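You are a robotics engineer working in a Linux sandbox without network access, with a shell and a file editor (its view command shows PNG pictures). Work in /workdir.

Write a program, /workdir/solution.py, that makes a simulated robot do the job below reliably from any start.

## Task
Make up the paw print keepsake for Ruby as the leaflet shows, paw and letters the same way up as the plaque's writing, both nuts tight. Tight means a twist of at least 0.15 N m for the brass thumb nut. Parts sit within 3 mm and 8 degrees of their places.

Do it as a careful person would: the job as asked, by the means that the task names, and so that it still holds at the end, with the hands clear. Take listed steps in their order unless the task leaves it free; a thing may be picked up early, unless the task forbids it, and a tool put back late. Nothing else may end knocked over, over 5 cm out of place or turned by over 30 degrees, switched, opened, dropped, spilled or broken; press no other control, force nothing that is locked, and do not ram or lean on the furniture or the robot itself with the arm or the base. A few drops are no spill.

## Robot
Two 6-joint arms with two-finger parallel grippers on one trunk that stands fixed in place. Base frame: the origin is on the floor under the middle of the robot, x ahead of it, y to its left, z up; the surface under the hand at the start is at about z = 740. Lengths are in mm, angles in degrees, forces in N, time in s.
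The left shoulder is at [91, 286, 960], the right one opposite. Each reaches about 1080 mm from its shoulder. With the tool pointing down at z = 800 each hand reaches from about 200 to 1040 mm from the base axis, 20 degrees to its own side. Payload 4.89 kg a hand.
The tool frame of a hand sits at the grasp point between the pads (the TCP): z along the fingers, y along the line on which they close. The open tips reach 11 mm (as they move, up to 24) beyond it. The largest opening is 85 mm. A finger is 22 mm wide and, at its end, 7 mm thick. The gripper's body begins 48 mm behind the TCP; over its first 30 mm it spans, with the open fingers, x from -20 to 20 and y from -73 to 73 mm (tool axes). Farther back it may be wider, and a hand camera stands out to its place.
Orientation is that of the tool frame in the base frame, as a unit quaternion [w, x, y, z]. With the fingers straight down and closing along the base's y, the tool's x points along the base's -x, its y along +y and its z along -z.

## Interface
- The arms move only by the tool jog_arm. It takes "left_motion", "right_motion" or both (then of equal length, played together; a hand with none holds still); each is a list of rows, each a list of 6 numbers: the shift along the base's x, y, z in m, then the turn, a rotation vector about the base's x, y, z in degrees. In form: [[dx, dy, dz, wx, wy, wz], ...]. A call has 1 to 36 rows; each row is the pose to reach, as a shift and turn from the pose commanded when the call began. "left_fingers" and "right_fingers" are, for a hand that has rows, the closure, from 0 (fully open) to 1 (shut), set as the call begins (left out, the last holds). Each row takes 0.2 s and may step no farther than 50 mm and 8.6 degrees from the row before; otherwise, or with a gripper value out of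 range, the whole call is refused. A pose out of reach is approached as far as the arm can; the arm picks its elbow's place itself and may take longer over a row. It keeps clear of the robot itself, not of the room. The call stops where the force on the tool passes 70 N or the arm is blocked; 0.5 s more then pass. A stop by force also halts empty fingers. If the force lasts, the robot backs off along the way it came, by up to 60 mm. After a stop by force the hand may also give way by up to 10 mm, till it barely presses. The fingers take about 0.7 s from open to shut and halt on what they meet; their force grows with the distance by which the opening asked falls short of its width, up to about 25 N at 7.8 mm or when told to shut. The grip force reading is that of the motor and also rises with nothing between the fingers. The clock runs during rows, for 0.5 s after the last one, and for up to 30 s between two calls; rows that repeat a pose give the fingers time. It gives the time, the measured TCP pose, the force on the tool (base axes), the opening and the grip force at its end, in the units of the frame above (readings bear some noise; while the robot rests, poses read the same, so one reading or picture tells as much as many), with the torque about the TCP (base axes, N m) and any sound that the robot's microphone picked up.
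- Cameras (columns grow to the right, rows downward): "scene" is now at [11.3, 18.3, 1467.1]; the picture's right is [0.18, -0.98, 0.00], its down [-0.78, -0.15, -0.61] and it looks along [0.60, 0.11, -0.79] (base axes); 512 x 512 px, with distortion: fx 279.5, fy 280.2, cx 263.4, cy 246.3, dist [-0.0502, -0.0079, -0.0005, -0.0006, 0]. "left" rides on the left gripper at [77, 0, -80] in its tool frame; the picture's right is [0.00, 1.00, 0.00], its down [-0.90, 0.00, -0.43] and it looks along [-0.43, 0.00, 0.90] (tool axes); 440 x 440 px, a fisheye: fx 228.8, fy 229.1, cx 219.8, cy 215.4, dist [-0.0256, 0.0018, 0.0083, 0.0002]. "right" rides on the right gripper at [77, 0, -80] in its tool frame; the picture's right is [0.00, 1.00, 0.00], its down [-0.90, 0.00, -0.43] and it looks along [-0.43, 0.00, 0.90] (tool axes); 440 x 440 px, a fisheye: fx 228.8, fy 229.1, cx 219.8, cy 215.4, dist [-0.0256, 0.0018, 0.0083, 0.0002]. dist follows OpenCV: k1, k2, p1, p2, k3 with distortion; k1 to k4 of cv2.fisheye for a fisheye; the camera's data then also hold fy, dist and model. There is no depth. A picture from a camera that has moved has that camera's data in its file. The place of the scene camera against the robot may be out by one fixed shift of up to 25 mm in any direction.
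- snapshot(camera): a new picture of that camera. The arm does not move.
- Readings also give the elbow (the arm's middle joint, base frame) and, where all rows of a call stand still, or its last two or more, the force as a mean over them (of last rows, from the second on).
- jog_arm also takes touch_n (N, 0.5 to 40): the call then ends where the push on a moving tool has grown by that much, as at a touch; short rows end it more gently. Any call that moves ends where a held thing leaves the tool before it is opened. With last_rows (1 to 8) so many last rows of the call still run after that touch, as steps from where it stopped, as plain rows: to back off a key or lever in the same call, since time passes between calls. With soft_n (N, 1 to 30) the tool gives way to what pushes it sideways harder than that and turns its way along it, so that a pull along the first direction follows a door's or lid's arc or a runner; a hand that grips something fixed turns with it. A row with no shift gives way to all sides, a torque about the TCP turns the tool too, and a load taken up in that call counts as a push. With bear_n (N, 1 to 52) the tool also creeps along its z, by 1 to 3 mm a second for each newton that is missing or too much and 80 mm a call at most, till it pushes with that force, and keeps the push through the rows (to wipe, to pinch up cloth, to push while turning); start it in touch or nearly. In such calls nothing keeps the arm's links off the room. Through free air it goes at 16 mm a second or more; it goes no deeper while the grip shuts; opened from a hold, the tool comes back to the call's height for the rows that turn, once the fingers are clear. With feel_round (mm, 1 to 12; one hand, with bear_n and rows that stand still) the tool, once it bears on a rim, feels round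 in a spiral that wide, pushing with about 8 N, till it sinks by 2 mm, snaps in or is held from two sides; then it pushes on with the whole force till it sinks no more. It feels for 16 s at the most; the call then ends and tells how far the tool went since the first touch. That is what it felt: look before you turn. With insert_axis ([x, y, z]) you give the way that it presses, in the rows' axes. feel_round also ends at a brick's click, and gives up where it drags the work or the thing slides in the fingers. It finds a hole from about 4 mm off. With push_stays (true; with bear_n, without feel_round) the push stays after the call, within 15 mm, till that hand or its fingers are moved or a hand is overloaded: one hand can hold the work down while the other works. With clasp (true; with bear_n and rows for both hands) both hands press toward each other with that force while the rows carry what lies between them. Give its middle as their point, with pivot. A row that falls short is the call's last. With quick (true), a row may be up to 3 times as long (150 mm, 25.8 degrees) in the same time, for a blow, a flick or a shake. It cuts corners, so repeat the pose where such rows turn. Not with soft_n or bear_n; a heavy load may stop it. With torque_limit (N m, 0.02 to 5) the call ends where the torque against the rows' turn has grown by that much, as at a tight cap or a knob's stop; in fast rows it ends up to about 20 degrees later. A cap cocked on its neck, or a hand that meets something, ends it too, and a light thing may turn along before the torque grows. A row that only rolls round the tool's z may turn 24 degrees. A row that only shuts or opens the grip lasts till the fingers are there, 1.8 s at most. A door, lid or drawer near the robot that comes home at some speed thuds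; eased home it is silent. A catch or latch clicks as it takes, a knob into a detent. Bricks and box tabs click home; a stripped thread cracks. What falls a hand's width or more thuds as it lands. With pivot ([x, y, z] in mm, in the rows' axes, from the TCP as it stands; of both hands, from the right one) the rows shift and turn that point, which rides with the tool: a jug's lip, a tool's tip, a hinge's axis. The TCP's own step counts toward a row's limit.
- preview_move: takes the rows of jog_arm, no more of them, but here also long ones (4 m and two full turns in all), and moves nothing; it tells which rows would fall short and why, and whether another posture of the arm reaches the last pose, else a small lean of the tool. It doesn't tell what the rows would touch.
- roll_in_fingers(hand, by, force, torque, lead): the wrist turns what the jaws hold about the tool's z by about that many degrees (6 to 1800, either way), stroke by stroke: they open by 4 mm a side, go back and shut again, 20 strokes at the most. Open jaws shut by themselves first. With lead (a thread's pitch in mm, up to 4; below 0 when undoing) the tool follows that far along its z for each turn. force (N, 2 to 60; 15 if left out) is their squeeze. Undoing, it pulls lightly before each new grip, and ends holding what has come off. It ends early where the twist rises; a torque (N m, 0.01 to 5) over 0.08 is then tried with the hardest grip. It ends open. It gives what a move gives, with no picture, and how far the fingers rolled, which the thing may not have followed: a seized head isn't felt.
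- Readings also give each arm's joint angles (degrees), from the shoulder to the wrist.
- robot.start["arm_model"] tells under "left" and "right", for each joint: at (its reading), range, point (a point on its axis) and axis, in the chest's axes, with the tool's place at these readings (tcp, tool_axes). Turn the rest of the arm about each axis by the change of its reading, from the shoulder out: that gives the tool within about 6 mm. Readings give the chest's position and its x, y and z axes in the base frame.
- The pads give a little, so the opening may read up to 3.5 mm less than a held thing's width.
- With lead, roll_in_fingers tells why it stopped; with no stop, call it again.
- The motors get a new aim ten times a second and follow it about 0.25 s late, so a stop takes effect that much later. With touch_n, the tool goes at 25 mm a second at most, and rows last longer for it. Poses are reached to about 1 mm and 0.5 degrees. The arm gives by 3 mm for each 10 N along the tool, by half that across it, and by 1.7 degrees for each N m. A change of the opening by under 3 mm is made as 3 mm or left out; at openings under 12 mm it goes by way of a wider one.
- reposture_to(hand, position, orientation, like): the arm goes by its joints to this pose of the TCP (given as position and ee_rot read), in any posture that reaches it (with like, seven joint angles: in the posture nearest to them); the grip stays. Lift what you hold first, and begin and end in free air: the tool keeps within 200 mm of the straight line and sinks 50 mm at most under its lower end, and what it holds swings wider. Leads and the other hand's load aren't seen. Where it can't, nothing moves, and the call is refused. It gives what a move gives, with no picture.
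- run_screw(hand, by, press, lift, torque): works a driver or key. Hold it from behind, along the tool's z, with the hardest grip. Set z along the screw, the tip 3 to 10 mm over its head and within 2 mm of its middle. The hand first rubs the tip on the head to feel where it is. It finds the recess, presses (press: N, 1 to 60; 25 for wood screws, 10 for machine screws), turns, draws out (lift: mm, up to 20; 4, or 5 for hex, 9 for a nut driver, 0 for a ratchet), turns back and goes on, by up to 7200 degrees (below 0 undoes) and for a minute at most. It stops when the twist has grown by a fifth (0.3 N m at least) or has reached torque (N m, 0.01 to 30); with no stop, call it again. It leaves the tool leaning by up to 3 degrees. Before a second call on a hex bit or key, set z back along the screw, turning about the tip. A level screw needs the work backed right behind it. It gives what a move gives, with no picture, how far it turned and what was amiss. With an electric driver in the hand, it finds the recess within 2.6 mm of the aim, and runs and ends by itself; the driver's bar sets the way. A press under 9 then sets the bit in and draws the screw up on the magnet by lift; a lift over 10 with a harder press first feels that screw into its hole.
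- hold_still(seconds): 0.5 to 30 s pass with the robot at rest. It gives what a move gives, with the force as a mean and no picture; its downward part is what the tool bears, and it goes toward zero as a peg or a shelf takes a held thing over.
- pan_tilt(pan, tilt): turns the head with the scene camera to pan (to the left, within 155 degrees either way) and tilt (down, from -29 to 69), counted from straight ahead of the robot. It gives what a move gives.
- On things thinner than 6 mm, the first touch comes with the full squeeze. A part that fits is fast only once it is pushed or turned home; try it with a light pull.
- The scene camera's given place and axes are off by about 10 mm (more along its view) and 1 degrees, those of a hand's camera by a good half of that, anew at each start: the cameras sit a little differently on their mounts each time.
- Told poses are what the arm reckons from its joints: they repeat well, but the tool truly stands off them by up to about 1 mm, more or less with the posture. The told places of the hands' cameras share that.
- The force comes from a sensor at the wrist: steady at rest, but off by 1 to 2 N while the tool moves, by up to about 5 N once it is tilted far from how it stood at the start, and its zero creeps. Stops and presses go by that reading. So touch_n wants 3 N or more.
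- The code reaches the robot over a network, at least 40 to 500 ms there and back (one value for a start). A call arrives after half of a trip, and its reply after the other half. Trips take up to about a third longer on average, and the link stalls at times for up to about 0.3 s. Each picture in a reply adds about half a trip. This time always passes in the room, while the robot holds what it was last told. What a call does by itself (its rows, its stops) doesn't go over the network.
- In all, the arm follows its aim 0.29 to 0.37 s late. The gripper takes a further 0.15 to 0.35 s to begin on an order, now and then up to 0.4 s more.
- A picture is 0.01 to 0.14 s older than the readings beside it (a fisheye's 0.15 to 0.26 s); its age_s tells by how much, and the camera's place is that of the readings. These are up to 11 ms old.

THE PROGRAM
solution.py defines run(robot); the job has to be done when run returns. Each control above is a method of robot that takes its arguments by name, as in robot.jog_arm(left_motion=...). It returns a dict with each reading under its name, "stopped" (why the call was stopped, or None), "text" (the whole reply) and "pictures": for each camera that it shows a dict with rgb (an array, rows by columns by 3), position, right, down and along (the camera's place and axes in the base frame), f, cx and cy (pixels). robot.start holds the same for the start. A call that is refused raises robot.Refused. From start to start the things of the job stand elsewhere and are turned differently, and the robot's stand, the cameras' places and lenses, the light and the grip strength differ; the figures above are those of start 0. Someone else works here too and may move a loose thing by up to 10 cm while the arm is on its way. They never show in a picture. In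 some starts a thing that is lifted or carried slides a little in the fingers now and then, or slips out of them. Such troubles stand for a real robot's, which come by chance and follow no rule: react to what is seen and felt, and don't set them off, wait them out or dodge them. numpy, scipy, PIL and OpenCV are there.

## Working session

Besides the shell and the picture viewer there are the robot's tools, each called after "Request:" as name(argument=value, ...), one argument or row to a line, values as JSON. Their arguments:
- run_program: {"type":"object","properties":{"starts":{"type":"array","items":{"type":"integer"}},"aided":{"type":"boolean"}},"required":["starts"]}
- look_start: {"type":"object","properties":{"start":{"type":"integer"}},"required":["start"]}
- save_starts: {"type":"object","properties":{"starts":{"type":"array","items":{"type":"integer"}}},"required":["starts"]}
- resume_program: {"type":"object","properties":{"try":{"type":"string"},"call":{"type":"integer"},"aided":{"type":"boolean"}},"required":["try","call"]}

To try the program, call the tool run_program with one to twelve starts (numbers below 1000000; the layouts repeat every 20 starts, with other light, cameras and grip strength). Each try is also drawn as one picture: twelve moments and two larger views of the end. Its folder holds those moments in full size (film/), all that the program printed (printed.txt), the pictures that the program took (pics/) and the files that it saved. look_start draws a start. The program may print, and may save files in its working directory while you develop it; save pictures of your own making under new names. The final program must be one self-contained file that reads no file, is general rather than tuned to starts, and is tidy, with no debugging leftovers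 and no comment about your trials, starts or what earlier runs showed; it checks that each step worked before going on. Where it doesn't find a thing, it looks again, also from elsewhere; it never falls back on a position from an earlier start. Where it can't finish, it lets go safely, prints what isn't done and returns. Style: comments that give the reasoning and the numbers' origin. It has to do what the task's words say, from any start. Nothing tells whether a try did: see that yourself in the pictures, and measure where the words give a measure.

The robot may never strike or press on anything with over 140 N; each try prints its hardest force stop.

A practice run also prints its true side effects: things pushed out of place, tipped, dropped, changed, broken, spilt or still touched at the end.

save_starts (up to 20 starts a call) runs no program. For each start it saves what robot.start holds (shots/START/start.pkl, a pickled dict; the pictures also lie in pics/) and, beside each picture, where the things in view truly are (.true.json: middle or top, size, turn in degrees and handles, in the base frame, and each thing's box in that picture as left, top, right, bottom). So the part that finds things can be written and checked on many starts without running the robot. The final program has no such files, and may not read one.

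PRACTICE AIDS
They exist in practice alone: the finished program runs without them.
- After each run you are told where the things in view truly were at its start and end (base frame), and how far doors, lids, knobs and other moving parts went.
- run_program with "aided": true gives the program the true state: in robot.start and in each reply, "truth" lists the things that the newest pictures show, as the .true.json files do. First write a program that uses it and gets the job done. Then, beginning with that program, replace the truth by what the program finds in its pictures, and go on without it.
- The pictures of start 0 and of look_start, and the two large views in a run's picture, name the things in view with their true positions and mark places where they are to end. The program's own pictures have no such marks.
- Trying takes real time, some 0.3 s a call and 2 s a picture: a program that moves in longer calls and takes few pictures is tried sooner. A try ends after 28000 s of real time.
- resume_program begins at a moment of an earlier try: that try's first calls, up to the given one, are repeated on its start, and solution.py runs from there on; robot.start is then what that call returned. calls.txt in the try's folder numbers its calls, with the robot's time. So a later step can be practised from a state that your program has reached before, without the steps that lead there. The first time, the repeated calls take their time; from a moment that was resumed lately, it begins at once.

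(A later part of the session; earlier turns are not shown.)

```bash
cd /workdir; ls; wc -l src/*.py dev/*.py; cat dev/build.sh; cat src/60_job.py
```

```text
dev
pics
runs
shots
solution.py
src
start0
tmp
    79 src/10_geometry.py
   248 src/20_view.py
   140 src/30_plaque.py
   279 src/40_parts.py
   175 src/50_hand.py
   443 src/60_job.py
    34 dev/base.py
    26 dev/cam.py
    36 dev/drop.py
    16 dev/e1.py
    21 dev/e10.py
    24 dev/e11.py
    31 dev/e12.py
    14 dev/e13.py
     9 dev/e14.py
    12 dev/e15.py
    24 dev/e2.py
    24 dev/e3.py
    36 dev/e4.py
    77 dev/e5.py
    10 dev/e6.py
    13 dev/e7.py
    20 dev/e8.py
    14 dev/e9.py
     5 dev/ed.py
    28 dev/exp_twist.py
    40 dev/exp_twist2.py
    43 dev/hooks.py
    31 dev/lib.py
    17 dev/mont.py
    22 dev/nasty.py
     4 dev/pics.py
    14 dev/reach.py
     9 dev/t1.py
    12 dev/t10.py
     7 dev/t11.py
    14 dev/t12.py
    13 dev/t13.py
    22 dev/t14.py
     6 dev/t15.py
     9 dev/t16.py
    17 dev/t17.py
     8 dev/t18.py
     9 dev/t19.py
    60 dev/t2.py
    24 dev/t20.py
    10 dev/t21.py
    11 dev/t22.py
    19 dev/t23.py
     5 dev/t24.py
    13 dev/t25.py
    18 dev/t26.py
    23 dev/t27.py
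    10 dev/t28.py
    22 dev/t29.py
    30 dev/t3.py
    15 dev/t30.py
    18 dev/t4.py
    11 dev/t5.py
    13 dev/t6.py
    10 dev/t7.py
    43 dev/t8.py
    15 dev/t9.py
    12 dev/t_cal.py
    17 dev/t_drop.py
    21 dev/t_drop2.py
    12 dev/t_drop3.py
     7 dev/t_loc.py
    20 dev/t_pane.py
    15 dev/t_pane2.py
    19 dev/t_pane3.py
    15 dev/t_scene.py
    27 dev/t_scene2.py
    10 dev/t_scene3.py
     9 dev/t_slide.py
    21 dev/t_slide2.py
    12 dev/t_track.py
  2722 total
#!/bin/bash
cd /workdir
if [ "$1" = final ]; then cat src/*.py | grep -v '# dev$' > solution.py; else cat src/*.py dev/hooks.py "$@" > solution.py; fi
python3 -c "import ast;ast.parse(open('solution.py').read())"


# ---------------------------------------------------------------------------
# The job
# ---------------------------------------------------------------------------

CARRY = STUD_HEIGHT + 8  # a carried part's foot above the plaque: just over studs and nuts
TIGHT = 0.18  # N m: the 0.15 asked for, and three times the sensor's noise
TRIES = 12


class Job:
    def __init__(self, robot):
        self.robot = robot
        self.left, self.right = Hand(robot, "left"), Hand(robot, "right")
        self.plaque = self.work_spot = None
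        self.trays = {}  # the corners of each hand's tray
        self.seated = []  # each part that is in its seat, with its pose in the plaque's frame
        self.home = None  # where the part in hand is to be set down if it can't be seated
        self.left_at = None  # where a part has just left the hand
        self.attempt = self.crowded = 0  # tries at this step; grips in a row that found no room

    def run(self):
        """The leaflet's steps in its order. The left tray has the paw and the letters."""
        self.insist(self.left, self.survey)
        self.insist(self.left, self.bring_plaque)
        for part in [Paw()] + [Block(letter) for letter in "RUBY"]:
            self.insist(self.left, self.install, part, POCKET_X[part.key])
        self.park(self.left)
        self.insist(self.right, self.calibrate)
        for part, x in [(Spacer(), x) for x in STUD_X] + [(Pane(), 0.0)] + [(Nut(), x) for x in STUD_X]:
            self.insist(self.right, self.install, part, x)
        self.insist(self.right, self.tighten, self.left)
        self.insist(self.left, self.tighten, self.right)

    def insist(self, hand, step, *details):
        """Do a step; after a trouble, let go and begin it anew."""
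        for self.attempt in range(TRIES):
            try:
                return step(hand, *details)
            except Trouble as trouble:
                print(f"Try {self.attempt + 1} of {TRIES}: {trouble}.")
                self.let_go(self.left)
                self.let_go(self.right)
        raise Trouble(f"{TRIES} tries at one step failed")

    def park(self, hand):
        """Out of the head camera's view and the other hand's way."""
        hand.rise(CLEAR_Z + 40)
        hand.go(pose(450, 560 * hand.out, 1020))

    # -- The table ----------------------------------------------------------

    def survey(self, hand):
        """Find the plaque and the trays with the head camera."""
        self.park(self.left)
        self.park(self.right)
        for pan, tilt in np.roll([(5, 42), (20, 48), (-10, 48), (5, 32), (5, 55)], -self.attempt, 0).tolist():
            self.robot.pan_tilt(pan=pan, tilt=tilt)
            view = View(self.robot.snapshot(camera="scene")["pictures"]["scene"])
            self.plaque, (trays, table) = spot_plaque(view, (750, 0), (450, 750)), spot_trays(view)
            if self.plaque is not None and len(trays) == 2:
                break
        else:
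            raise Trouble("the plaque and its two trays are not to be seen")
        # The head camera may be out by several cm; the plaque, seen by hand, tells by how much.
        rough = self.plaque
        self.find_plaque(hand)
        shift = self.plaque[:3] - rough[:3]
        self.trays = {self.left: trays[0] + shift, self.right: trays[1] + shift}
        # The work spot is between the trays' fronts, and so near the robot's middle that each
        # hand reaches the far stud with 80 mm to spare. The plaque needs 143 mm to turn in.
        y = np.clip(np.mean([tray[:, 1].mean() for tray in self.trays.values()]), -70, 70)
        tray_front = min(tray[:, 0].min() for tray in self.trays.values())
        table_front = np.percentile((table + shift)[np.abs(table[:, 1] - y) < 150, 0], 1)
        self.work_spot = pose(max(tray_front - 160, table_front + 70), y, PLAQUE_Z, -90)
        dbg('survey', rough, self.plaque, self.work_spot, tray_front, table_front)  # dev

    # -- The plaque ---------------------------------------------------------

    def on_plaque(self, x, z, yaw=0.0):
        return compose(self.plaque, pose(x, 0, z, yaw))

    def find_plaque(self, hand):
        """Look for the plaque from high up, round where it last was."""
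        for dx, dy, z in ((0, 0, 930), (-80, 0, 1000), (0, 120, 1000), (0, -120, 1000)):
            hand.travel(hand.within_reach(pose(self.plaque[0] + 20 + dx, self.plaque[1] + dy, z)))
            view = hand.look()
            at = spot_plaque(view, view.eye, (320, 320))
            if at is not None:
                at, share = fit([view], plaque_outline, at, (0, 1, 2, 3), (12, 6, 3, 1.5))
                dbg('find_plaque', at, share)  # dev
                at = way_up(view, at) if share > 0.4 else None
            if at is not None:
                self.plaque = pose(*at[:2], PLAQUE_Z, wrap(at[3]))
                return
        raise Trouble("the plaque is not to be seen")

    def calibrate(self, hand):
        """Fix the hand camera's true mount and the plaque's pose, both to about 0.2 mm."""
        self.find_plaque(hand)
        views = []
        for dx, yaw, lean in ((-20, -hand.yaw, 0), (-20, 0, 0), (-40, 0, 20), (-20, hand.yaw, 0)):
            hand.travel(hand.within_reach(pose(self.plaque[0] + dx, self.plaque[1], 860, yaw, lean)))
            views.append(hand.look())
        mount, at, share = calibrate(views, self.plaque, plaque_shape(self.seated))
        dbg('calibrate', mount, at, share)  # dev
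        if share < 0.6:
            raise Trouble("the views of the plaque disagree")
        hand.mount, self.plaque = mount, raised(at, PLAQUE_Z - at[2])
        hand.add_lift(PLAQUE_Z - at[2])

    def track_plaque(self, view, in_the_way):
        """Bring the plaque's pose up to date; False if it is no longer there. The parts
        that may hide some of it come as pairs with their poses."""
        shape = plaque_shape(self.seated, [(part, compose(inverse(self.plaque), at)) for part, at in in_the_way])
        at, share = fit_long(view, shape, self.plaque, (0, 1, 3), (6, 3, 1.5))
        dbg('track', (at - self.plaque)[[0, 1, 3]], share)  # dev
        if share < 0.5:
            return False
        self.plaque = at
        return True

    def come_over(self, hand, goal, clear=CLEAR_Z, step=40.0):
        """Go to goal(), a pose that depends on the plaque's, and look. If someone has
        moved the plaque, find it again and follow it."""
        for _ in range(3):
            hand.travel(goal(), clear, step)
            view = hand.look()
            if self.track_plaque(view, [(hand.part, compose(view.hand, hand.held))] if hand.holds else []):
                return view
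            self.find_plaque(hand)
        raise Trouble("the plaque is not where it was seen")

    def at_work_spot(self):
        return apart(self.plaque, self.work_spot) < 30 and abs(wrap(self.plaque[3] - self.work_spot[3])) < 10

    def bring_plaque(self, hand):
        """Slide the plaque to the work spot, where both hands reach all of it. It is too
        wide for the jaws, so they pinch the wall between a letter's pocket and its edge."""
        self.calibrate(hand)
        if self.at_work_spot():
            return
        wall, middle = PLAQUE_HALF[1] - SQUARE_HALF, (PLAQUE_HALF[1] + SQUARE_HALF) / 2
        depth = tip_reach(wall) - 4  # the TCP above the plaque, with the tips 4 mm in
        grips = [pose(POCKET_X[c], middle * side, depth, yaw) for c in "RUBY" for side in (1, -1) for yaw in (0, 180)]
        grips = [g for g in grips if abs(compose(self.plaque, g)[3]) < 135]
        grips.sort(key=lambda g: abs(compose(self.plaque, g)[3] - compose(self.work_spot, g)[3]) + abs(g[0]))
        grip = next((g for g in grips if hand.reaches(raised(compose(self.plaque, g), 50))), None)
        if grip is None:
            raise Trouble("the plaque is out of reach")
        hand.set_gap(wall + 10)
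        self.come_over(hand, lambda: raised(compose(self.plaque, grip), 50))
        start = compose(self.plaque, grip)
        hand.move(raised(start, 10), 20)
        if hand.lower(start[2]) > 1.5:
            raise Trouble("the fingers did not get into the plaque's pocket")
        hand.set_gap(0)
        if abs(hand.gap - wall + 1) > 3:
            raise Trouble("the fingers missed the plaque's wall")
        # First straight out from between the trays, then round.
        pulled = start + pose(self.work_spot[0] - self.plaque[0], 0, 0)
        self.plaque = self.work_spot.copy()
        hand.move(pulled, 20)
        hand.move(compose(self.work_spot, grip), 20)
        self.let_go(hand)
        self.calibrate(hand)
        if not self.at_work_spot():
            raise Trouble("the plaque is not at the work spot")

    # -- Taking a part ------------------------------------------------------

    def loose(self, view, part):
        """Sightings of a kind of part, in the tray, on the table or on the plaque, but
        for those that are in their seats."""
        seats = [view.project(compose(self.plaque, at)[:3]) for other, at in self.seated if other.key == part.key]
        for base, height in [(TABLE_Z, h) for h in part.floors] + [(PLAQUE_Z, h) for h in part.perches]:
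            found = [at for at in part.sightings(view, view.eye, 220, base + height)
                     if np.all(np.abs(to_own(self.plaque, at[:3])[:2]) < PLAQUE_HALF) == (base == PLAQUE_Z)
                     and all(apart(view.project(at[:3]), seat) > 12 for seat in seats)]
            if found:
                break
        return found

    def find(self, hand, part):
        """A loose part's rough pose. The hand looks where one has just left it, then over
        its tray, then between there and the plaque, then all round."""
        tray = self.trays[hand].mean(0)
        places = [tray, (tray + self.plaque[:3]) / 2, self.plaque[:3], self.lay_by(hand, part)[:3]]
        places += [tray + d for d in ((-130, 0, 0), (0, -130, 0), (0, 130, 0), (100, 0, 0))]
        left_at, self.left_at = self.left_at, None
        for place in places if left_at is None else [left_at] + places:
            place = place + ((0, 0, 0), (-35, 20, 0), (10, -25, 0))[self.attempt % 3]  # lamps glare elsewhere
            # The camera stands 77 mm behind the TCP and sees a little more ahead than behind.
            hand.travel(hand.within_reach(pose(place[0], place[1] - 55 * hand.out, 915, hand.yaw)))
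            if hand.gap < 80:
                hand.set_gap(85)
            found = self.loose(hand.look(), part)
            dbg('find', part.key, [f[:4] for f in found])  # dev
            if found:
                return found[self.attempt % len(found)] if left_at is None else min(found, key=lambda at: apart(at, left_at))
        raise Trouble(f"the {part.name} is not to be seen")

    def lay_by(self, hand, part):
        """A small part's pose on the bare table beyond the plaque's end, where the fingers have room all round."""
        return self.work_spot + pose(0, 250 * hand.out, TABLE_Z + part.height - PLAQUE_Z)

    def grip_on(self, part, at, yaw, lean):
        """The hand's pose that takes a part. A leaning finger's corner is its lowest point."""
        foot = to_base(at, [0, 0, -part.height / 2]) - [0, 0, part.height / 2]  # were it level
        tips = to_base(pose(*foot, yaw), [-part.grip_x, 0, part.grip_z + 11 * np.sin(np.radians(lean))])
        return compose(pose(*tips, yaw, lean), pose(0, 0, tip_reach(part.width)))

    def choose_grip(self, hand, part, at):
        """A yaw and a lean with which the hand reaches the part. On a tilted part the jaws
        close along a level line. Where they found no room, they try the next way."""
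        turns = sorted(part.turns, key=lambda turn: round(5 * abs(axes(compose(at, pose(0, 0, 0, turn)))[2, 1])))
        yaws = [yaw for turn in np.roll(turns, -self.crowded)
                for yaw in sorted(wrap(at[3] + turn + np.array([0, 180])), key=lambda yaw: abs(yaw - hand.yaw))]
        # With room to spare if can be, so that the arm is not at full stretch.
        for spare, lean, yaw in product((8, 0), (0, 12, 24), yaws):
            if abs(yaw) < 135 and hand.reaches(self.grip_on(part, at, yaw, lean) + pose(spare, 0, 45)):
                return yaw, lean
        raise Trouble(f"the {part.name} is out of reach")

    def take(self, hand, part, grip):
        """Feel down to the pose `grip` and shut the fingers on the part."""
        hand.set_gap(part.width + 12)
        hand.travel(raised(grip, 35))
        self.crowded += 1
        if hand.lower(grip[2]) > 1.5:
            raise Trouble(f"the fingers met something beside the {part.name}")
        hand.set_gap(0)
        hand.part = part
        if not hand.holds:
            raise Trouble(f"the fingers missed the {part.name}")
        self.crowded = 0

    def pick(self, hand, part):
        """Take a part, and see how it lies in the fingers."""
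        rough = pose(*self.find(hand, part)[:4])
        if not part.symmetry:
            rough[3] = hand.yaw
        yaw, lean = self.choose_grip(hand, part, rough)
        hand.travel(hand.within_reach(pose(*to_base(pose(*rough[:3], yaw), [77, 0, 0])[:2], CLEAR_Z, yaw)))
        views = [hand.look()]
        hand.travel(raised(self.grip_on(part, rough, yaw, lean), 35))
        at, share = part.locate(views + [hand.look()], rough)
        dbg('located', part.key, at, share, yaw, lean)  # dev
        if share < 0.7 * part.sure:
            raise Trouble(f"the {part.name} is not where it was seen")
        yaw, lean = self.choose_grip(hand, part, at) if tilt(at) > 5 else (yaw + wrap(at[3] - rough[3]), lean)
        grip = self.grip_on(part, at, yaw, lean)
        self.take(hand, part, grip)
        level = pose(*to_base(at, [0, 0, -part.height / 2]), at[3]) + pose(0, 0, part.height / 2)
        hand.held = compose(inverse(grip), level if part.symmetry else pose(*level[:3], yaw))
        self.home = at if isinstance(part, Pane) else self.lay_by(hand, part)
        if abs(compose(self.home, inverse(hand.held))[3]) > 135:
            self.home[3] += 180
        # Between its neighbours on the plaque there is room for the fingers one way only.
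        if tilt(at) > 5 or abs(wrap(hand.held[3], 180)) > 10 or lean and not isinstance(part, Pane):
            raise Trouble(f"the {part.name} lay badly and has to be set down for a new grip")
        view = hand.look()
        at, share = part.fit([view], compose(view.hand, hand.held))
        dbg('gripped', (at - level)[[0, 1, 3]], share, compose(inverse(view.hand), at), hand.gap)  # dev
        if share < 0.6 * part.sure:
            raise Trouble(f"the {part.name} does not show in the fingers")
        hand.held = compose(inverse(view.hand), at)

    def let_go(self, hand):
        """Leave the hand empty, open and clear. A part in it is set down at its home."""
        if hand.holds:
            back, high = compose(self.home, inverse(hand.held)), self.carrying(hand)
            with suppress(Trouble):  # even then it is set down, not dropped
                hand.travel(raised(back, high - back[2]), high, 25)
            if hand.holds:
                hand.lower(back[2] - 1)
        if hand.part is not None:
            hand.part, self.left_at = None, hand.aim[:3]
        if hand.gap < 70:
            hand.set_gap(hand.gap + 12)
        hand.rise(CLEAR_Z)

    # -- Seating a part -----------------------------------------------------

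    def placing(self, hand, x, foot):
        """The hand's pose that holds its part at that x on the plaque, the foot that far above it."""
        def turned(turn):
            return compose(self.on_plaque(x, foot + hand.part.height, turn), inverse(hand.held))

        if not hand.part.symmetry:
            return turned(180 if x < 0 else 0)  # the camera over the plaque, which it has to follow
        return min(map(turned, np.arange(0, 360, 360 if hand.part.symmetry == 360 else 180)), key=lambda p: abs(p[3] - hand.yaw))

    def carrying(self, hand):
        """The hand's height for carrying its part."""
        return self.placing(hand, 0, CARRY + hand.part.droop)[2]

    def hover(self, hand, x, foot):
        """Carry the part there, and allow for how it has slid in the fingers."""
        part = hand.part
        for higher in (0, 12):  # its edges may happen to fall on others in one picture
            view = self.come_over(hand, lambda: self.placing(hand, x, foot + higher), self.carrying(hand), 25)
            if not hand.holds:
                raise Trouble(f"the {part.name} slipped out")
            before = compose(view.hand, hand.held)
            now = part.follow(view, before)
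            dbg('hover', None if now is None else compose(inverse(before), now), hand.gap)  # dev
            if now is not None:
                break
        if now is None:
            raise Trouble(f"the {part.name} does not show in the fingers")
        if not isinstance(part, Pane):
            if apart(now, before) < part.blur and abs(now[3] - before[3]) < 1.5:
                return
            # A small part shows where it lies, but not how far off. It slides by its weight,
            # so it is taken to be where that line of sight passes below its old place.
            now[:3] = view.eye + (now[:3] - view.eye) * apart(before, view.eye) / apart(now, view.eye)
            in_grip = to_own(view.hand, now[:3])[2] + tip_reach(part.width)
            dbg('slid', now - before, in_grip)  # dev
            if now[2] > before[2] + part.blur or in_grip < 3.5:
                raise Trouble(f"the {part.name} slid too far in the fingers")
        hand.held = compose(inverse(view.hand), now)

    def gauge_nut(self, hand, x):
        """Brass mirrors too much to show its height well, and the slanted view turns that
        into an error sideways. So the nut touches the pane beside the stud, then is seen anew."""
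        beside = x - np.sign(x) * 28
        self.hover(hand, beside, CARRY)
        hand.move(self.placing(hand, beside, PANE_TOP + 6), 10)
        short = hand.lower(self.placing(hand, beside, PANE_TOP - 4)[2]) - 4
        if abs(short) > 3.3:
            raise Trouble("the thumb nut did not meet the pane as it should")
        hand.held[2] -= short
        hand.rise(self.placing(hand, beside, CARRY)[2])
        view = hand.look()
        at, share = hand.part.fit([view], compose(view.hand, hand.held), (), (6, 3, 1.5))
        dbg('gauge', short, compose(inverse(view.hand), at) - hand.held, share)  # dev
        hand.held = compose(inverse(view.hand), at)

    def insert(self, hand, x):
        """Lower the held part into its seat; False if it stays out."""
        part = hand.part
        self.hover(hand, x, part.entry + 8)
        hand.settle(self.placing(hand, x, part.entry + 2), to_base(hand.held, [[g, 0, -part.height] for g in part.guides]))
        z = self.placing(hand, x, part.rest)[2]
        hand.lower(z - 1)
        dbg('lowered', hand.pose - self.placing(hand, x, part.rest), hand.reading('force'))  # dev
        # A stud can catch a part twice: on its tip, and on a step 11 mm further down. The pane
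        # may hang on one step and yet let the hand come down, so it is always felt home.
        for run in range(2):
            if hand.pose[2] - z > part.sink or isinstance(part, Pane) and run == 0:
                hand.feel()
                dbg('felt', hand.pose - self.placing(hand, x, part.rest), hand.reading('force'))  # dev
        return hand.pose[2] - z < part.sink

    def install(self, hand, part, x):
        """Take a part and put it in its seat, at that x on the plaque."""
        self.pick(hand, part)
        if isinstance(part, Nut):
            self.gauge_nut(hand, x)
        elif not isinstance(part, Spacer):
            self.hover(hand, x, CARRY + part.droop)
        if not any(self.insert(hand, x) for _ in range(3)):
            raise Trouble(f"the {part.name} does not go into its seat")
        hand.part = None
        if isinstance(part, Nut):
            self.run_down(hand)
        hand.set_gap(part.width + 12)
        hand.rise(hand.aim[2] + 40)
        view = hand.look()
        seat = pose(x, 0, (PANE_TOP if isinstance(part, Nut) else part.rest) + part.height)
        if not self.track_plaque(view, [(part, compose(self.plaque, seat))]):
            view = self.come_over(hand, lambda: self.on_plaque(x, 100, 180 if x < 0 else 0))
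        at = part.follow(view, compose(self.plaque, seat))
        at = None if at is None else compose(inverse(self.plaque), at)
        dbg('seated', part.key, None if at is None else at - seat)  # dev
        ends = [[g, 0, 0] for g in part.guides]
        if at is None or np.abs(to_base(at, ends) - to_base(seat, ends)).max() > 2.5 or abs(at[3]) > 4:
            raise Trouble(f"the {part.name} does not show in its seat")
        self.seated.append((part, at))

    # -- The nuts -----------------------------------------------------------

    def run_down(self, hand):
        """Spin a nut down till it bears on the pane, six turns and 6 mm away. The twist is
        kept well under the 0.17 N m at which the loose plaque would turn along."""
        start = hand.aim
        if not any(hand.screw(raised(start, -sunk), 900, 0.1) for sunk in (0, 2.5, 5, 5)):
            raise Trouble("the thumb nut does not draw tight")
        hand.move(raised(start, -3))

    def tighten(self, hand, helper):
        """Tighten the nut on the hand's side, while the helper keeps the plaque from turning.
        Each hand first sees the plaque for itself, as the two arms' figures differ by a mm or two."""
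        nut = Nut()
        self.park(helper)
        self.come_over(hand, lambda: self.on_plaque(0, 100, hand.yaw + 90))
        at = self.on_plaque(-STUD_X[1] * hand.out, PANE_TOP + nut.height)
        self.park(hand)

        # The helper's fingers straddle the pane's other end, their tips halfway down the spacer.
        self.come_over(helper, lambda: self.on_plaque(0, 100, helper.yaw + 90))
        brace = self.on_plaque(77 * hand.out, Spacer.height / 2 + tip_reach(Pane.width), helper.yaw + 90)
        helper.set_gap(Pane.width + 16)
        helper.travel(raised(brace, 22))
        if helper.lower(brace[2]) > 1.5:
            raise Trouble("the fingers did not get round the pane")
        helper.set_gap(Pane.width + 3)

        grip = self.grip_on(nut, at, hand.yaw + 30, 0)
        hand.set_gap(nut.width + 16)
        hand.travel(raised(grip, 35), CLEAR_Z + 40)
        now = nut.follow(hand.look(), at)
        dbg('nut', None if now is None else (now - at)[:2])  # dev
        if now is None or apart(now, at) > 2.5:
            raise Trouble("the thumb nut is not where it was seen")
        hand.move(raised(grip, 14), 20)
        if hand.lower(grip[2]) > 1.5:
            raise Trouble("the fingers did not get round the thumb nut")
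        # A nut may catch and then run on for half a turn, so one high reading proves nothing.
        # On a nut that stands, the pads ride over a corner every 30 degrees, at 0.2 to 0.3 N m.
        # It counts as tight once it has held against six corners in a row.
        corners = []
        while len(corners) < 6 or min(corners[-6:]) < TIGHT:
            if len(corners) >= 24:
                raise Trouble("the thumb nut does not hold its twist")
            corners += list(hand.twist(grip, nut.width).reshape(3, 6).max(1))
        print(f"The {hand.side} nut holds {min(corners[-6:]):.2f} N m.")
        self.let_go(hand)
        self.let_go(helper)


def run(robot):
    job = Job(robot)
    try:
        job.run()
        print("The keepsake is made up and both nuts are tight.")
    except Trouble as trouble:
        print(f"Not finished: {trouble}.")
    for hand in (job.left, job.right):
        job.let_go(hand)
        job.park(hand)
```

```bash
cd /workdir; cat src/40_parts.py src/50_hand.py
```

```text
# ---------------------------------------------------------------------------
# The parts. Sizes and prints are in mm, measured like the plaque's.
# ---------------------------------------------------------------------------

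TRAY_FLOOR = 4.0  # above the table
RAILS = 14.0  # the same for the two rails on which the pane lies in its tray
PANE_TOP = 24.0  # above the plaque: a spacer and the pane


def drawn(outlines, half, cell):
    """A print as a picture: 1 on the ink. Outlines within others are holes."""
    size = 2 * round(half / cell) + 1
    canvas = np.zeros((size * 5, size * 5), np.uint8)
    cv2.fillPoly(canvas, [np.round(np.array(o) * 5 / cell + size * 2.5 - 0.5).astype(np.int32) for o in outlines], 255)
    return cv2.GaussianBlur(cv2.resize(canvas, (size, size), interpolation=cv2.INTER_AREA) / np.float32(255), (0, 0), 1)


def match_prints(view, places, pattern, cell, slack):
    """Shift (by up to `slack` mm) and turn a print's picture till it fits best round
    each of the places. Gives the poses where it correlates by 0.7 or more."""
    half = len(pattern) // 2 * cell + slack
    size, found = 2 * round(half / cell) + 1, []
    for place in places:
        grey, best = light(Plan(view, pose(*place), (1.42 * half,) * 2, cell).rgb), (0.7, [])
        for yaw in range(0, 360, 6):
            turn = cv2.getRotationMatrix2D((len(grey) // 2,) * 2, yaw, 1)
            turn[:, 2] -= len(grey) // 2 - size // 2
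            scores = cv2.matchTemplate(cv2.warpAffine(grey, turn, (size, size)), pattern, cv2.TM_CCOEFF_NORMED)
            _, score, _, spot = cv2.minMaxLoc(scores)
            if score > best[0]:
                best = (score, [compose(pose(*place, yaw), pose(*(np.array(spot) - len(scores) // 2) * cell, 0))])
        found += best[1]
    return found


def skyline(eye, points, normals, height, *how):
    """An upright body's edge against what lies behind it: its top where the wall
    is turned away from the eye, its foot where the wall shows."""
    shows = facing(eye, points, normals) > 0
    return Edges(points - np.outer(shows, [0, 0, height]), normals, *how)


class Part:
    """What all parts share. A kind of part gives its `shape` for fit() and its
    `guesses` in a plan; the figures below are those of a part that goes in a pocket."""

    norm = 2  # of its footprint: 2 for a disc, infinity for a square
    symmetry = 360.0  # the turn after which it looks the same; 0 if it is round
    entry, rest = 0.0, -POCKET_DEPTH  # its foot above the plaque: meeting its seat, and seated
    perches = (rest, 0.0)  # the same where it may come to lie on the plaque
    floors = (TRAY_FLOOR,)  # its foot above the table elsewhere, to within 5 mm
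    turns = (0, 90, 30, 120, 60, 150)  # of the jaws against it, the best first
    tilts = ()  # the figures of its tilt, if a print on it shows that
    grip_x, grip_z = 0.0, 9.0  # the fingertips: behind its middle, and above its foot
    guides = (-12.0, 12.0)  # the places along its x that have to meet the seat
    cell, sure = 1.0, 0.6  # a plan's mm a pixel; the share of edges that a true fit passes
    blur = 0.6  # mm by which two sightings of it in the fingers may differ without a slide
    sink = 2.5  # a hand that stops more than this above the seat has not got it in
    droop = 0.0  # how much lower than its grip it may hang after a slide

    def fit(self, views, at, more=(), reaches=(4, 2, 1.5)):
        """Fit its place, its turn if it shows one, and `more` figures of its pose."""
        return fit(views, self.shape, at, ((0, 1, 3) if self.symmetry else (0, 1)) + more, reaches)

    def locate(self, views, at):
        """Its exact pose from a view from straight above and one from the side, which
        together give its height too. After a fall it may lie on something, raised and tilted."""
        at = self.fit(views[:1], pose(*at[:4]), (), (10, 5, 2))[0]
        best = self.confirm(views, self.fit(views, at, (2,), (8, 4, 2))[0])
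        if self.tilts and best[1] < 0.8:
            slopes = ((0, 0), (20, 0), (-20, 0), (0, 20), (0, -20))
            starts = [raised(at, dz) + pose(0, 0, 0, 0, *slope) for dz in (0, 12) for slope in slopes]
            askew = max((self.fit(views, start, (2, *self.tilts), (10, 6, 3, 1.5)) for start in starts), key=lambda f: f[1])
            if askew[1] > best[1] + 0.15:
                return askew
        return best

    def confirm(self, views, at):
        """Fit each view by itself, as the arm's figures for them may differ by a mm.
        Gives the pose in the last view and the worse share."""
        fits = [self.fit([view], at, (), (3, 1.5)) for view in views]
        return fits[-1][0], min(share for _, share in fits)

    def follow(self, view, at):
        """Its pose in the fingers or in its seat, near `at`; None if it does not show
        there. Shadows and neighbours spoil more of its edges than in the open."""
        at, share = self.fit([view], at)
        dbg('follow', self.key, share)  # dev
        return at if share > 0.6 * self.sure else None

    def hides(self, eye, points):
        """Which points its body hides from the eye, all in its own frame. 2 mm are added for blur."""
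        hidden = np.zeros(len(points), bool)
        for z in np.linspace(-self.height, 0, 6):
            crossing = points + (eye - points) * ((z - points[:, 2]) / (eye[2] - points[:, 2]))[:, None]
            hidden |= np.linalg.norm(crossing[:, :2], self.norm, axis=1) < self.width / 2 + 2
        return hidden & (points[:, 2] < -3)

    def sightings(self, view, around, half, floor):
        """Poses of such parts lying at the height `floor`, the surest first."""
        plan = Plan(view, pose(*around[:2], floor + self.height), (half, half), self.cell)
        fits = [self.fit([view], at, self.tilts, (6, 4, 3, 1.5)) for at in self.guesses(view, plan)]
        return [at for at, share in sorted(fits, key=lambda f: -f[1]) if share > self.sure]


class Block(Part):
    """A letter block. Its print gives both its place and which way is up."""

    width, height, norm = 24.0, 19.5, np.inf
    turns, tilts = (0, 90), (4, 5)
    # Limits of tint() on its paint, with room for a camera's colour cast.
    PAINT = {"R": ((0.65, -0.3), (2.5, 0.5)), "U": ((0.05, 0.75), (0.42, 3.0)),
             "B": ((-1.6, 0.25), (-0.3, 1.3)), "Y": ((-1.3, -1.2), (-0.15, -0.25))}
    # Outer edges run counter-clockwise, holes clockwise.
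    LETTERS = {
        "R": [[(-7.8, -8.7), (-4.1, -8.7), (-4.1, -2.2), (0, -2.2), (4, -8.7), (8.1, -8.7), (3.8, -1.7),
               (6.5, 0.5), (7.3, 3), (7, 5.7), (5, 8), (2, 8.8), (-7.8, 8.8)],
              [(-4.1, 0.9), (-4.1, 5.7), (1.8, 5.7), (3.5, 4.4), (3.5, 2.3), (1.8, 1)]],
        "U": [[(-7.6, 8.6), (-7.6, -3), (-6.4, -6.2), (-3.6, -8), (-0.3, -8.4), (3.1, -7.9), (5.8, -6), (7, -3),
               (7, 8.6), (3.7, 8.6), (3.6, -2.8), (2.3, -5), (-0.3, -5.8), (-2.9, -5.1), (-4.2, -2.8), (-4.3, 8.6)]],
        "B": [[(-7.8, -8.7), (2.2, -8.7), (5.4, -7.8), (7.5, -5.3), (7.5, -2.4), (6.3, -0.6), (4.4, 0.4),
               (6.2, 2.1), (6.6, 4.9), (5.2, 7.6), (1.6, 8.8), (-7.8, 8.8)],
              [(-4.1, 1.7), (-4.1, 5.9), (1.1, 5.9), (2.7, 4.7), (2.7, 3), (1.1, 1.8)],
              [(-4.1, -5.8), (-4.1, -1.1), (1.9, -1.2), (3.7, -2.6), (3.6, -4.5), (1.9, -5.7)]],
        "Y": [[(-2.2, -8.7), (1.6, -8.7), (1.6, -1.6), (7.8, 8.7), (3.8, 8.7), (-0.3, 1.7), (-4.4, 8.7),
               (-8.4, 8.7), (-2.2, -1.6)]]}

    def __init__(self, letter):
        self.key, self.name = letter, f"letter {letter}"
        ink = -1 if letter == "U" else 1  # the U is dark, the others are white
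        self.pattern = ink * drawn(self.LETTERS[letter], 10.5, 0.5)
        points, normals = (np.concatenate(c) for c in zip(*(polygon(o, 1.2, 0.6) for o in self.LETTERS[letter])))
        self.print = Edges(points, normals, lambda rgb: ink * light(rgb) / light(rgb).mean(1, keepdims=True), 0.08)

    def shape(self, eye):
        return [self.print]

    def guesses(self, view, plan):
        low, high = self.PAINT[self.key]
        colour = tint(cv2.GaussianBlur(plan.rgb, (0, 0), 0.8))
        patches = plan.patches(np.all((colour > low) & (colour < high), -1), 60, 2000)
        return match_prints(view, [plan.middle(p) for p in patches], self.pattern, 0.5, 16)


class Paw(Part):
    """The paw cast: a cream disc with five brown pads, the toes toward its +y."""

    key, name = "paw", "paw cast"
    width, height, guides, tilts = 56.0, 17.0, (0.0,), (4, 5)
    # Middle and half sizes of each pad; they are ovals with squarish shoulders.
    PADS = [(0, -7.8, 10.1, 8.4), (-14.25, 3.35, 3.9, 5), (14.25, 3.35, 3.9, 5), (-5.35, 12.1, 4, 5.3), (5.35, 12.1, 4, 5.3)]

    def __init__(self):
        oval = ring(1, count=20)[0][:, :2]
        oval /= (np.abs(oval) ** 2.4).sum(1, keepdims=True) ** (1 / 2.4)
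        pads = [oval * (a, b) + (x, y) for x, y, a, b in self.PADS]
        self.pattern = -drawn(pads, 20, 0.8)
        self.pads = [np.concatenate(c) for c in zip(*(polygon(o[::-1], 3) for o in pads))]

    def shape(self, eye):
        rim, outward = ring(27.95, z=-1.5, count=90)  # the lower edge of its chamfer
        points, normals = self.pads
        # The pads are sunk, so only the near side of each has a clean edge.
        return [Edges(rim, outward, shade, 0.04),
                Edges(points, normals, shade, 0.08).only(facing(eye, points, normals) < 0.05)]

    def guesses(self, view, plan):
        colour = tint(cv2.GaussianBlur(plan.rgb, (0, 0), 0.8))
        brown = (colour[..., 0] > 0.3) & (colour[..., 1] > 0.1) & (colour[..., 1] < 0.65)
        return match_prints(view, [plan.middle(p) for p in plan.patches(brown, 80, 450)], self.pattern, 0.8, 13)


class Spacer(Part):
    """A metal sleeve. Its top mirrors the room, from white to dark grey, but is
    always even and brighter than the bore."""

    key, name = "spacer", "spacer"
    width, height, symmetry, guides = 16.0, 16.0, 0.0, (0.0,)
    entry, rest, perches, grip_z = STUD_HEIGHT, 0.0, (0.0,), 4.0

    def shape(self, eye):
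        bore, outward = ring(3.3, count=24)
        return [Edges(bore, -outward, shade, 0.06),
                Edges(*ring(8.05, count=40), lambda rgb: -np.abs(shade(rgb) - 1), 0.03)]

    def guesses(self, view, plan):
        grey = np.log(light(plan.rgb) + 8)
        reach = round(8 / plan.cell)
        radius = np.hypot(*np.mgrid[-reach:reach + 1, -reach:reach + 1]) * plan.cell

        def mean(image, mask):
            return cv2.filter2D(image, -1, (mask / mask.sum()).astype(np.float32))

        face = (radius > 4.4) & (radius < 6.9)
        level = mean(grey, face)
        uneven = np.sqrt(np.maximum(mean(grey ** 2, face) - level ** 2, 0))
        score = (level - mean(grey, radius < 2.3)) / (uneven + 0.05)
        score *= plan.seen & (np.abs(mean(tint(plan.rgb).sum(-1), face)) < 0.4)
        peaks = (score > 2.5) & (score == ndimage.maximum_filter(score, reach))
        return [pose(*plan.place(column, row)) for row, column in np.argwhere(peaks)]


def brassiness(rgb):
    """Lack of blue. Brass has next to none, even in its dark reflections."""
    return np.minimum((0.8 * rgb[..., 1] - rgb[..., 2]) / light(rgb).mean(1, keepdims=True), 0.3)


class Nut(Part):
    """A brass cap nut: a 3 mm boss, then twelve flats, 26 mm across and 9 high, then
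    a low dome. Its `height` and its frame's origin are those of the flats' upper rim."""

    key, name = "nut", "thumb nut"
    width, height, symmetry, guides = 26.0, 12.0, 0.0, (0.0,)
    entry, rest, grip_z = STUD_HEIGHT, STUD_HEIGHT - 3.3, 3.0  # its thread begins 3.3 mm in
    perches = (PANE_TOP,)
    sure, blur, sink = 0.4, 2.0, 1.6

    def shape(self, eye):
        return [skyline(eye, *ring(13.3, count=60), 9, brassiness, 0.06)]

    def guesses(self, view, plan):
        colour = tint(cv2.GaussianBlur(plan.rgb, (0, 0), 0.8))
        brass = ndimage.binary_fill_holes((colour[..., 1] > 0.7) & (colour[..., 0] > 0.1) & (colour[..., 0] < 0.6))
        return [self.fit([view], pose(*plan.middle(p)), (), (12,))[0] for p in plan.patches(brass, 250, 1200)]


def greenness(rgb):
    """Green over red, and 0.4 of green over blue: with that, table and tray come out alike."""
    return rgb @ [-1, 1.4, -0.4] / light(rgb).mean(1, keepdims=True)


class Pane(Part):
    """The acrylic pane. It lays a pale blue-green over what is behind it, but for a
    7 mm hole for each stud."""

    key, name = "pane", "pane"
    width, height, symmetry, guides, turns = 58.0, 8.0, 180.0, STUD_X, (0,)
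    entry, rest, perches, floors = STUD_HEIGHT, Spacer.height, (Spacer.height,), (RAILS, 0.0)
    grip_x, grip_z = 30.0, -1.0  # the camera then looks straight down on one hole
    cell, sure = 3.0, 0.4
    droop = 25.0  # its far end, if it turns by 9 degrees between the pads

    def shape(self, eye):
        return [skyline(eye, *rectangle(128, 29, 3, 8), self.height, greenness, 0.012, 7)]

    def locate(self, views, at):
        """Its ends are easily mistaken for the tray's rim, so the nearer hole tells how it lies lengthwise."""
        hole = min((compose(at, pose(x, 0, -self.height / 2)) for x in STUD_X), key=lambda p: apart(p, views[1].eye))
        plan = Plan(views[1], hole, (40, 12), 0.5)
        haze = ndimage.uniform_filter(plan.rgb @ [-1.0, 1.0, 1.0], 8)
        around = np.min([np.roll(haze, step, axis) for step in (-15, 15) for axis in (0, 1)], 0)
        score = np.where(plan.seen & (np.abs(plan.x) < 32) & (np.abs(plan.y) < 4), around - haze, -np.inf)
        row, column = np.unravel_index(score.argmax(), score.shape)
        return self.confirm(views, self.fit(views, at + pose(*(plan.place(column, row) - hole[:3])), (2,))[0])

    def follow(self, view, at):
        """Over the bright plaque its outline is clear and long enough to give height and tilt as well.
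        A wide search finds it after a slide, a narrow one is safe from the writing beneath it."""
        fits = [fit_long(view, self.shape, at, (0, 1, 2, 3, 4), reaches) for reaches in ((3, 1.5), (10, 5, 3, 1.5))]
        at, share = max(fits, key=lambda f: f[1])
        dbg('follow', self.key, share)  # dev
        return at if share > 0.6 else None

    def hides(self, eye, points):
        return np.zeros(len(points), bool)

    def guesses(self, view, plan):
        green = ndimage.median_filter(tint(plan.rgb) @ [-1, 0.4], 13)  # 39 mm: the nuts beside it drop out
        green[green < -0.3] = 0  # the red floor would make the table beside it seem green

        def score(along, across):
            inside, *sides = [(np.abs(along) < 127) & (np.abs(across - y) < half) for y, half in ((0, 27), (-38, 5), (38, 5))]
            beside = np.maximum(*(plan.mean(green, side) for side in sides))
            return (plan.total(green, inside) - beside * plan.total(1, inside)) / inside.sum()

        at, step = plan.best(135, score)
        dbg('step', step)  # dev
        return [self.fit([view], at, (), (14,))[0]] if step > 0.025 else []  # half of what a dull camera shows


# ---------------------------------------------------------------------------
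# A hand
# ---------------------------------------------------------------------------

CLEAR_Z = 830.0  # a TCP this high passes over the studs (793) and the nuts on them


class Hand:
    """One arm with its gripper and camera. Its poses are in the frame of the
    camera's told places, so that what it sees and where it goes share one error."""

    def __init__(self, robot, side):
        self.robot, self.side, self.reply = robot, side, robot.start
        self.out = 1 if side == "left" else -1  # the sign of y on its own side
        self.yaw = -90.0 * self.out  # its working yaw keeps the camera off the other hand
        self.mount, self.lift = np.zeros(6), 0.0
        self.bias = np.zeros(3)  # the position reading less the place that the camera tells
        self.aim = self.look().hand  # the commanded pose, from which a call's rows count
        self.part = self.held = None  # what it carries, and that part's pose in the hand's frame
        self.dither = np.random.default_rng(0)

    def reading(self, name):
        return self.reply[f"{self.side}_{name}"]

    @property
    def gap(self):
        return self.reading("finger_gap")

    @property
    def pose(self):
        w, x, y, z = self.reading("ee_rot")
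        at = pose_from(self.reading("position") - self.bias, Rotation.from_quat([x, y, z, w]).as_matrix() @ FLIP)
        joints = self.reading("joint angles")
        wound = self.out * (joints[6] - joints[0])  # the rough yaw, with its whole turns; the arms are mirror images
        at[3] = wound + wrap(at[3] - wound)
        return at

    @property
    def holds(self):
        return self.part is not None and -3.5 < self.gap - self.part.width < 1.5  # the pads give by up to 3.5 mm

    def look(self):
        view = View(self.robot.snapshot(camera=self.side)["pictures"][self.side], self.mount, self.gap, self.lift)
        self.bias = self.reading("position") - view.hand[:3]
        return view

    def add_lift(self, dz):
        """From now on, count this hand's heights as that much higher."""
        self.lift += dz
        self.bias[2] -= dz
        self.aim = raised(self.aim, dz)

    def motion(self, poses):
        turns = [Rotation.from_matrix(axes(p) @ axes(self.aim).T).as_rotvec(degrees=True) for p in poses]
        return {f"{self.side}_motion": [[float(v) for v in (*(p[:3] - self.aim[:3]) / 1000, *turn)]
                                        for p, turn in zip(poses, turns)]}

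    def reaches(self, target):
        poses = [self.aim + share * (target - self.aim) for share in (0.25, 0.5, 0.75, 1)]
        return "every row is in reach" in self.robot.preview_move(**self.motion(poses))["text"]

    def within_reach(self, target):
        """The pose, drawn in to where an upright tool reaches: 890 mm from the arm's first axis."""
        root = np.array([60.0, 420.0 * self.out])
        return pose(*(root + (target[:2] - root) * min(1, 890 / apart(target, root))), *target[2:])

    def play(self, poses, **options):
        """Run through poses, 0.2 s each. Gives why the call stopped, or None."""
        self.reply = self.robot.jog_arm(**self.motion(poses), **options)
        self.aim, stopped = poses[-1].copy(), self.reply["stopped"]
        if not stopped and self.off_aim(8, 4):
            dbg('short', self.side, len(poses), 'aim', self.aim, 'pose', self.pose, self.reading('joint angles'), self.reply['text'][:300].replace(chr(10), '|'))  # dev
            stopped = "kept short of its aim"
        if stopped:
            self.aim = self.pose
        return stopped

    def off_aim(self, mm, degrees):
        return np.any(np.abs(self.pose - self.aim) > [mm] * 3 + [degrees] * 3)

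    def go(self, target, step=40.0, **options):
        """Move straight to a pose, by `step` mm or 7 degrees a row at the most, easing
        in and out. Yaw runs through 0, never round the back, where the wrist ends.
        Gives why it stopped short, or None."""
        start, way = self.aim, target - self.aim
        count = int(np.ceil(max(np.linalg.norm(way[:3]) / step, np.linalg.norm(way[3:]) / 7, 0.01)))
        pace = np.ones(1) if count == 1 else np.r_[0.4, np.ones(count - 1), 0.6, 0.25]
        # The arm lags by 0.4 s and a picture by 0.3 s more: two rows at rest see to both.
        poses = [start + share * way for share in np.cumsum(pace) / pace.sum()] + [target] * 2
        for i in range(0, len(poses), 24):  # 24 rows stay under half a turn
            stopped = self.play(poses[i:i + 24], **options)
            if stopped:
                return stopped
        return None

    def move(self, target, step=40.0):
        """Go through free air. An error over the joints' own is left from a stop under load: make it good."""
        self.check(self.go(target, step))
        if self.off_aim(1.6, 0.7):
            dbg('resync', self.pose - self.aim)  # dev
            self.aim = self.pose
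            self.check(self.go(target, step))

    def check(self, stopped):
        if stopped:
            raise Trouble(f"the {self.side} hand was {stopped}")

    def rise(self, z):
        """Go straight up to a height. Gives why it stopped short, or None."""
        return self.go(pose(*self.aim[:2], z, *self.aim[3:]), 15) if self.aim[2] < z - 1 else None

    def travel(self, target, clear=CLEAR_Z, step=40.0):
        """Go up to the height `clear`, across, and down to the target."""
        if apart(self.aim, target) > 10 or np.abs(self.aim - target)[3:].max() > 5:
            self.check(self.rise(clear))
            self.move(raised(target, max(clear - target[2], 0)), step)
        if np.abs(self.aim - target).max() > 0.01:
            self.move(target, 20)

    def lower(self, z):
        """Feel straight down toward a height, and tell how far above it the hand ends. The
        force reading jumps by a few N on the way, so a touch counts once the hand gains no more."""
        target = pose(*self.aim[:2], z, *self.aim[3:])
        for _ in range(8):
            before = self.pose[2]
            if not self.go(target, 2.5, touch_n=5) or before - self.pose[2] < 0.7 or self.pose[2] < z + 1.5:
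                break
        return self.pose[2] - z

    def feel(self):
        """Press lightly and feel round for the seat that the held part is resting beside."""
        self.play([self.aim] * 3, bear_n=6, feel_round=3, insert_axis=[0, 0, -1])
        self.aim = self.pose

    def settle(self, target, points):
        """Come to a pose so that `points` in the hand's frame stand as exactly as can be.
        The joints move in steps of about 1 mm at the tool, so the hand takes new runs at it,
        each with a slightly other lean, till one ends near enough."""
        self.move(target, 10)
        for run in range(12):
            if np.linalg.norm((to_base(self.pose, points) - to_base(target, points))[:, :2], axis=1).max() < 0.25 + 0.03 * run:
                break
            self.aim = self.aim + 0.3 * (self.pose - self.aim)  # the true command drifts from ours
            trial = target + pose(0, 0, 0, *self.dither.uniform(-0.2, 0.2, 3))
            self.play([raised(trial, 2), trial, trial])

    def set_gap(self, gap):
        """Open or shut the fingers; 0 grips what lies between them."""
        self.play([self.aim] * 3, **{f"{self.side}_fingers": float(np.clip(1 - gap / 85, 0, 1))})

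    def screw(self, start, by, torque):
        """From the pose `start`, turn a nut clockwise along its thread (M6: 1 mm a turn).
        Tells whether the twist rose to `torque`. The fingers end open."""
        self.move(start)
        self.reply = self.robot.roll_in_fingers(hand=self.side, by=by, force=15, torque=torque, lead=1.0)
        self.aim = self.pose
        dbg('screw', by, torque, self.pose - start, self.reply['fingers rolled'], self.gap, self.reply['stopped'])  # dev
        return "rose to the torque" in (self.reply["stopped"] or "")

    def twist(self, start, width):
        """From the pose `start`, grip a nut hard and turn the hand a quarter turn clockwise.
        Gives the twist (N m) at every 5 degrees. The fingers end open."""
        self.move(start)
        zero, twists = self.reading("torque")[2], []
        self.set_gap(0)
        if abs(self.gap - width) > 3:
            raise Trouble("the fingers missed the thumb nut")
        for turn in range(5, 95, 5):
            self.check(self.play([start - pose(0, 0, 0, turn)] * 2))
            twists.append(self.reading("torque")[2] - zero)
        self.set_gap(width + 16)
        dbg('twist', np.round(np.array(twists) * 100).astype(int).tolist(), zero)  # dev
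        return np.array(twists)
```

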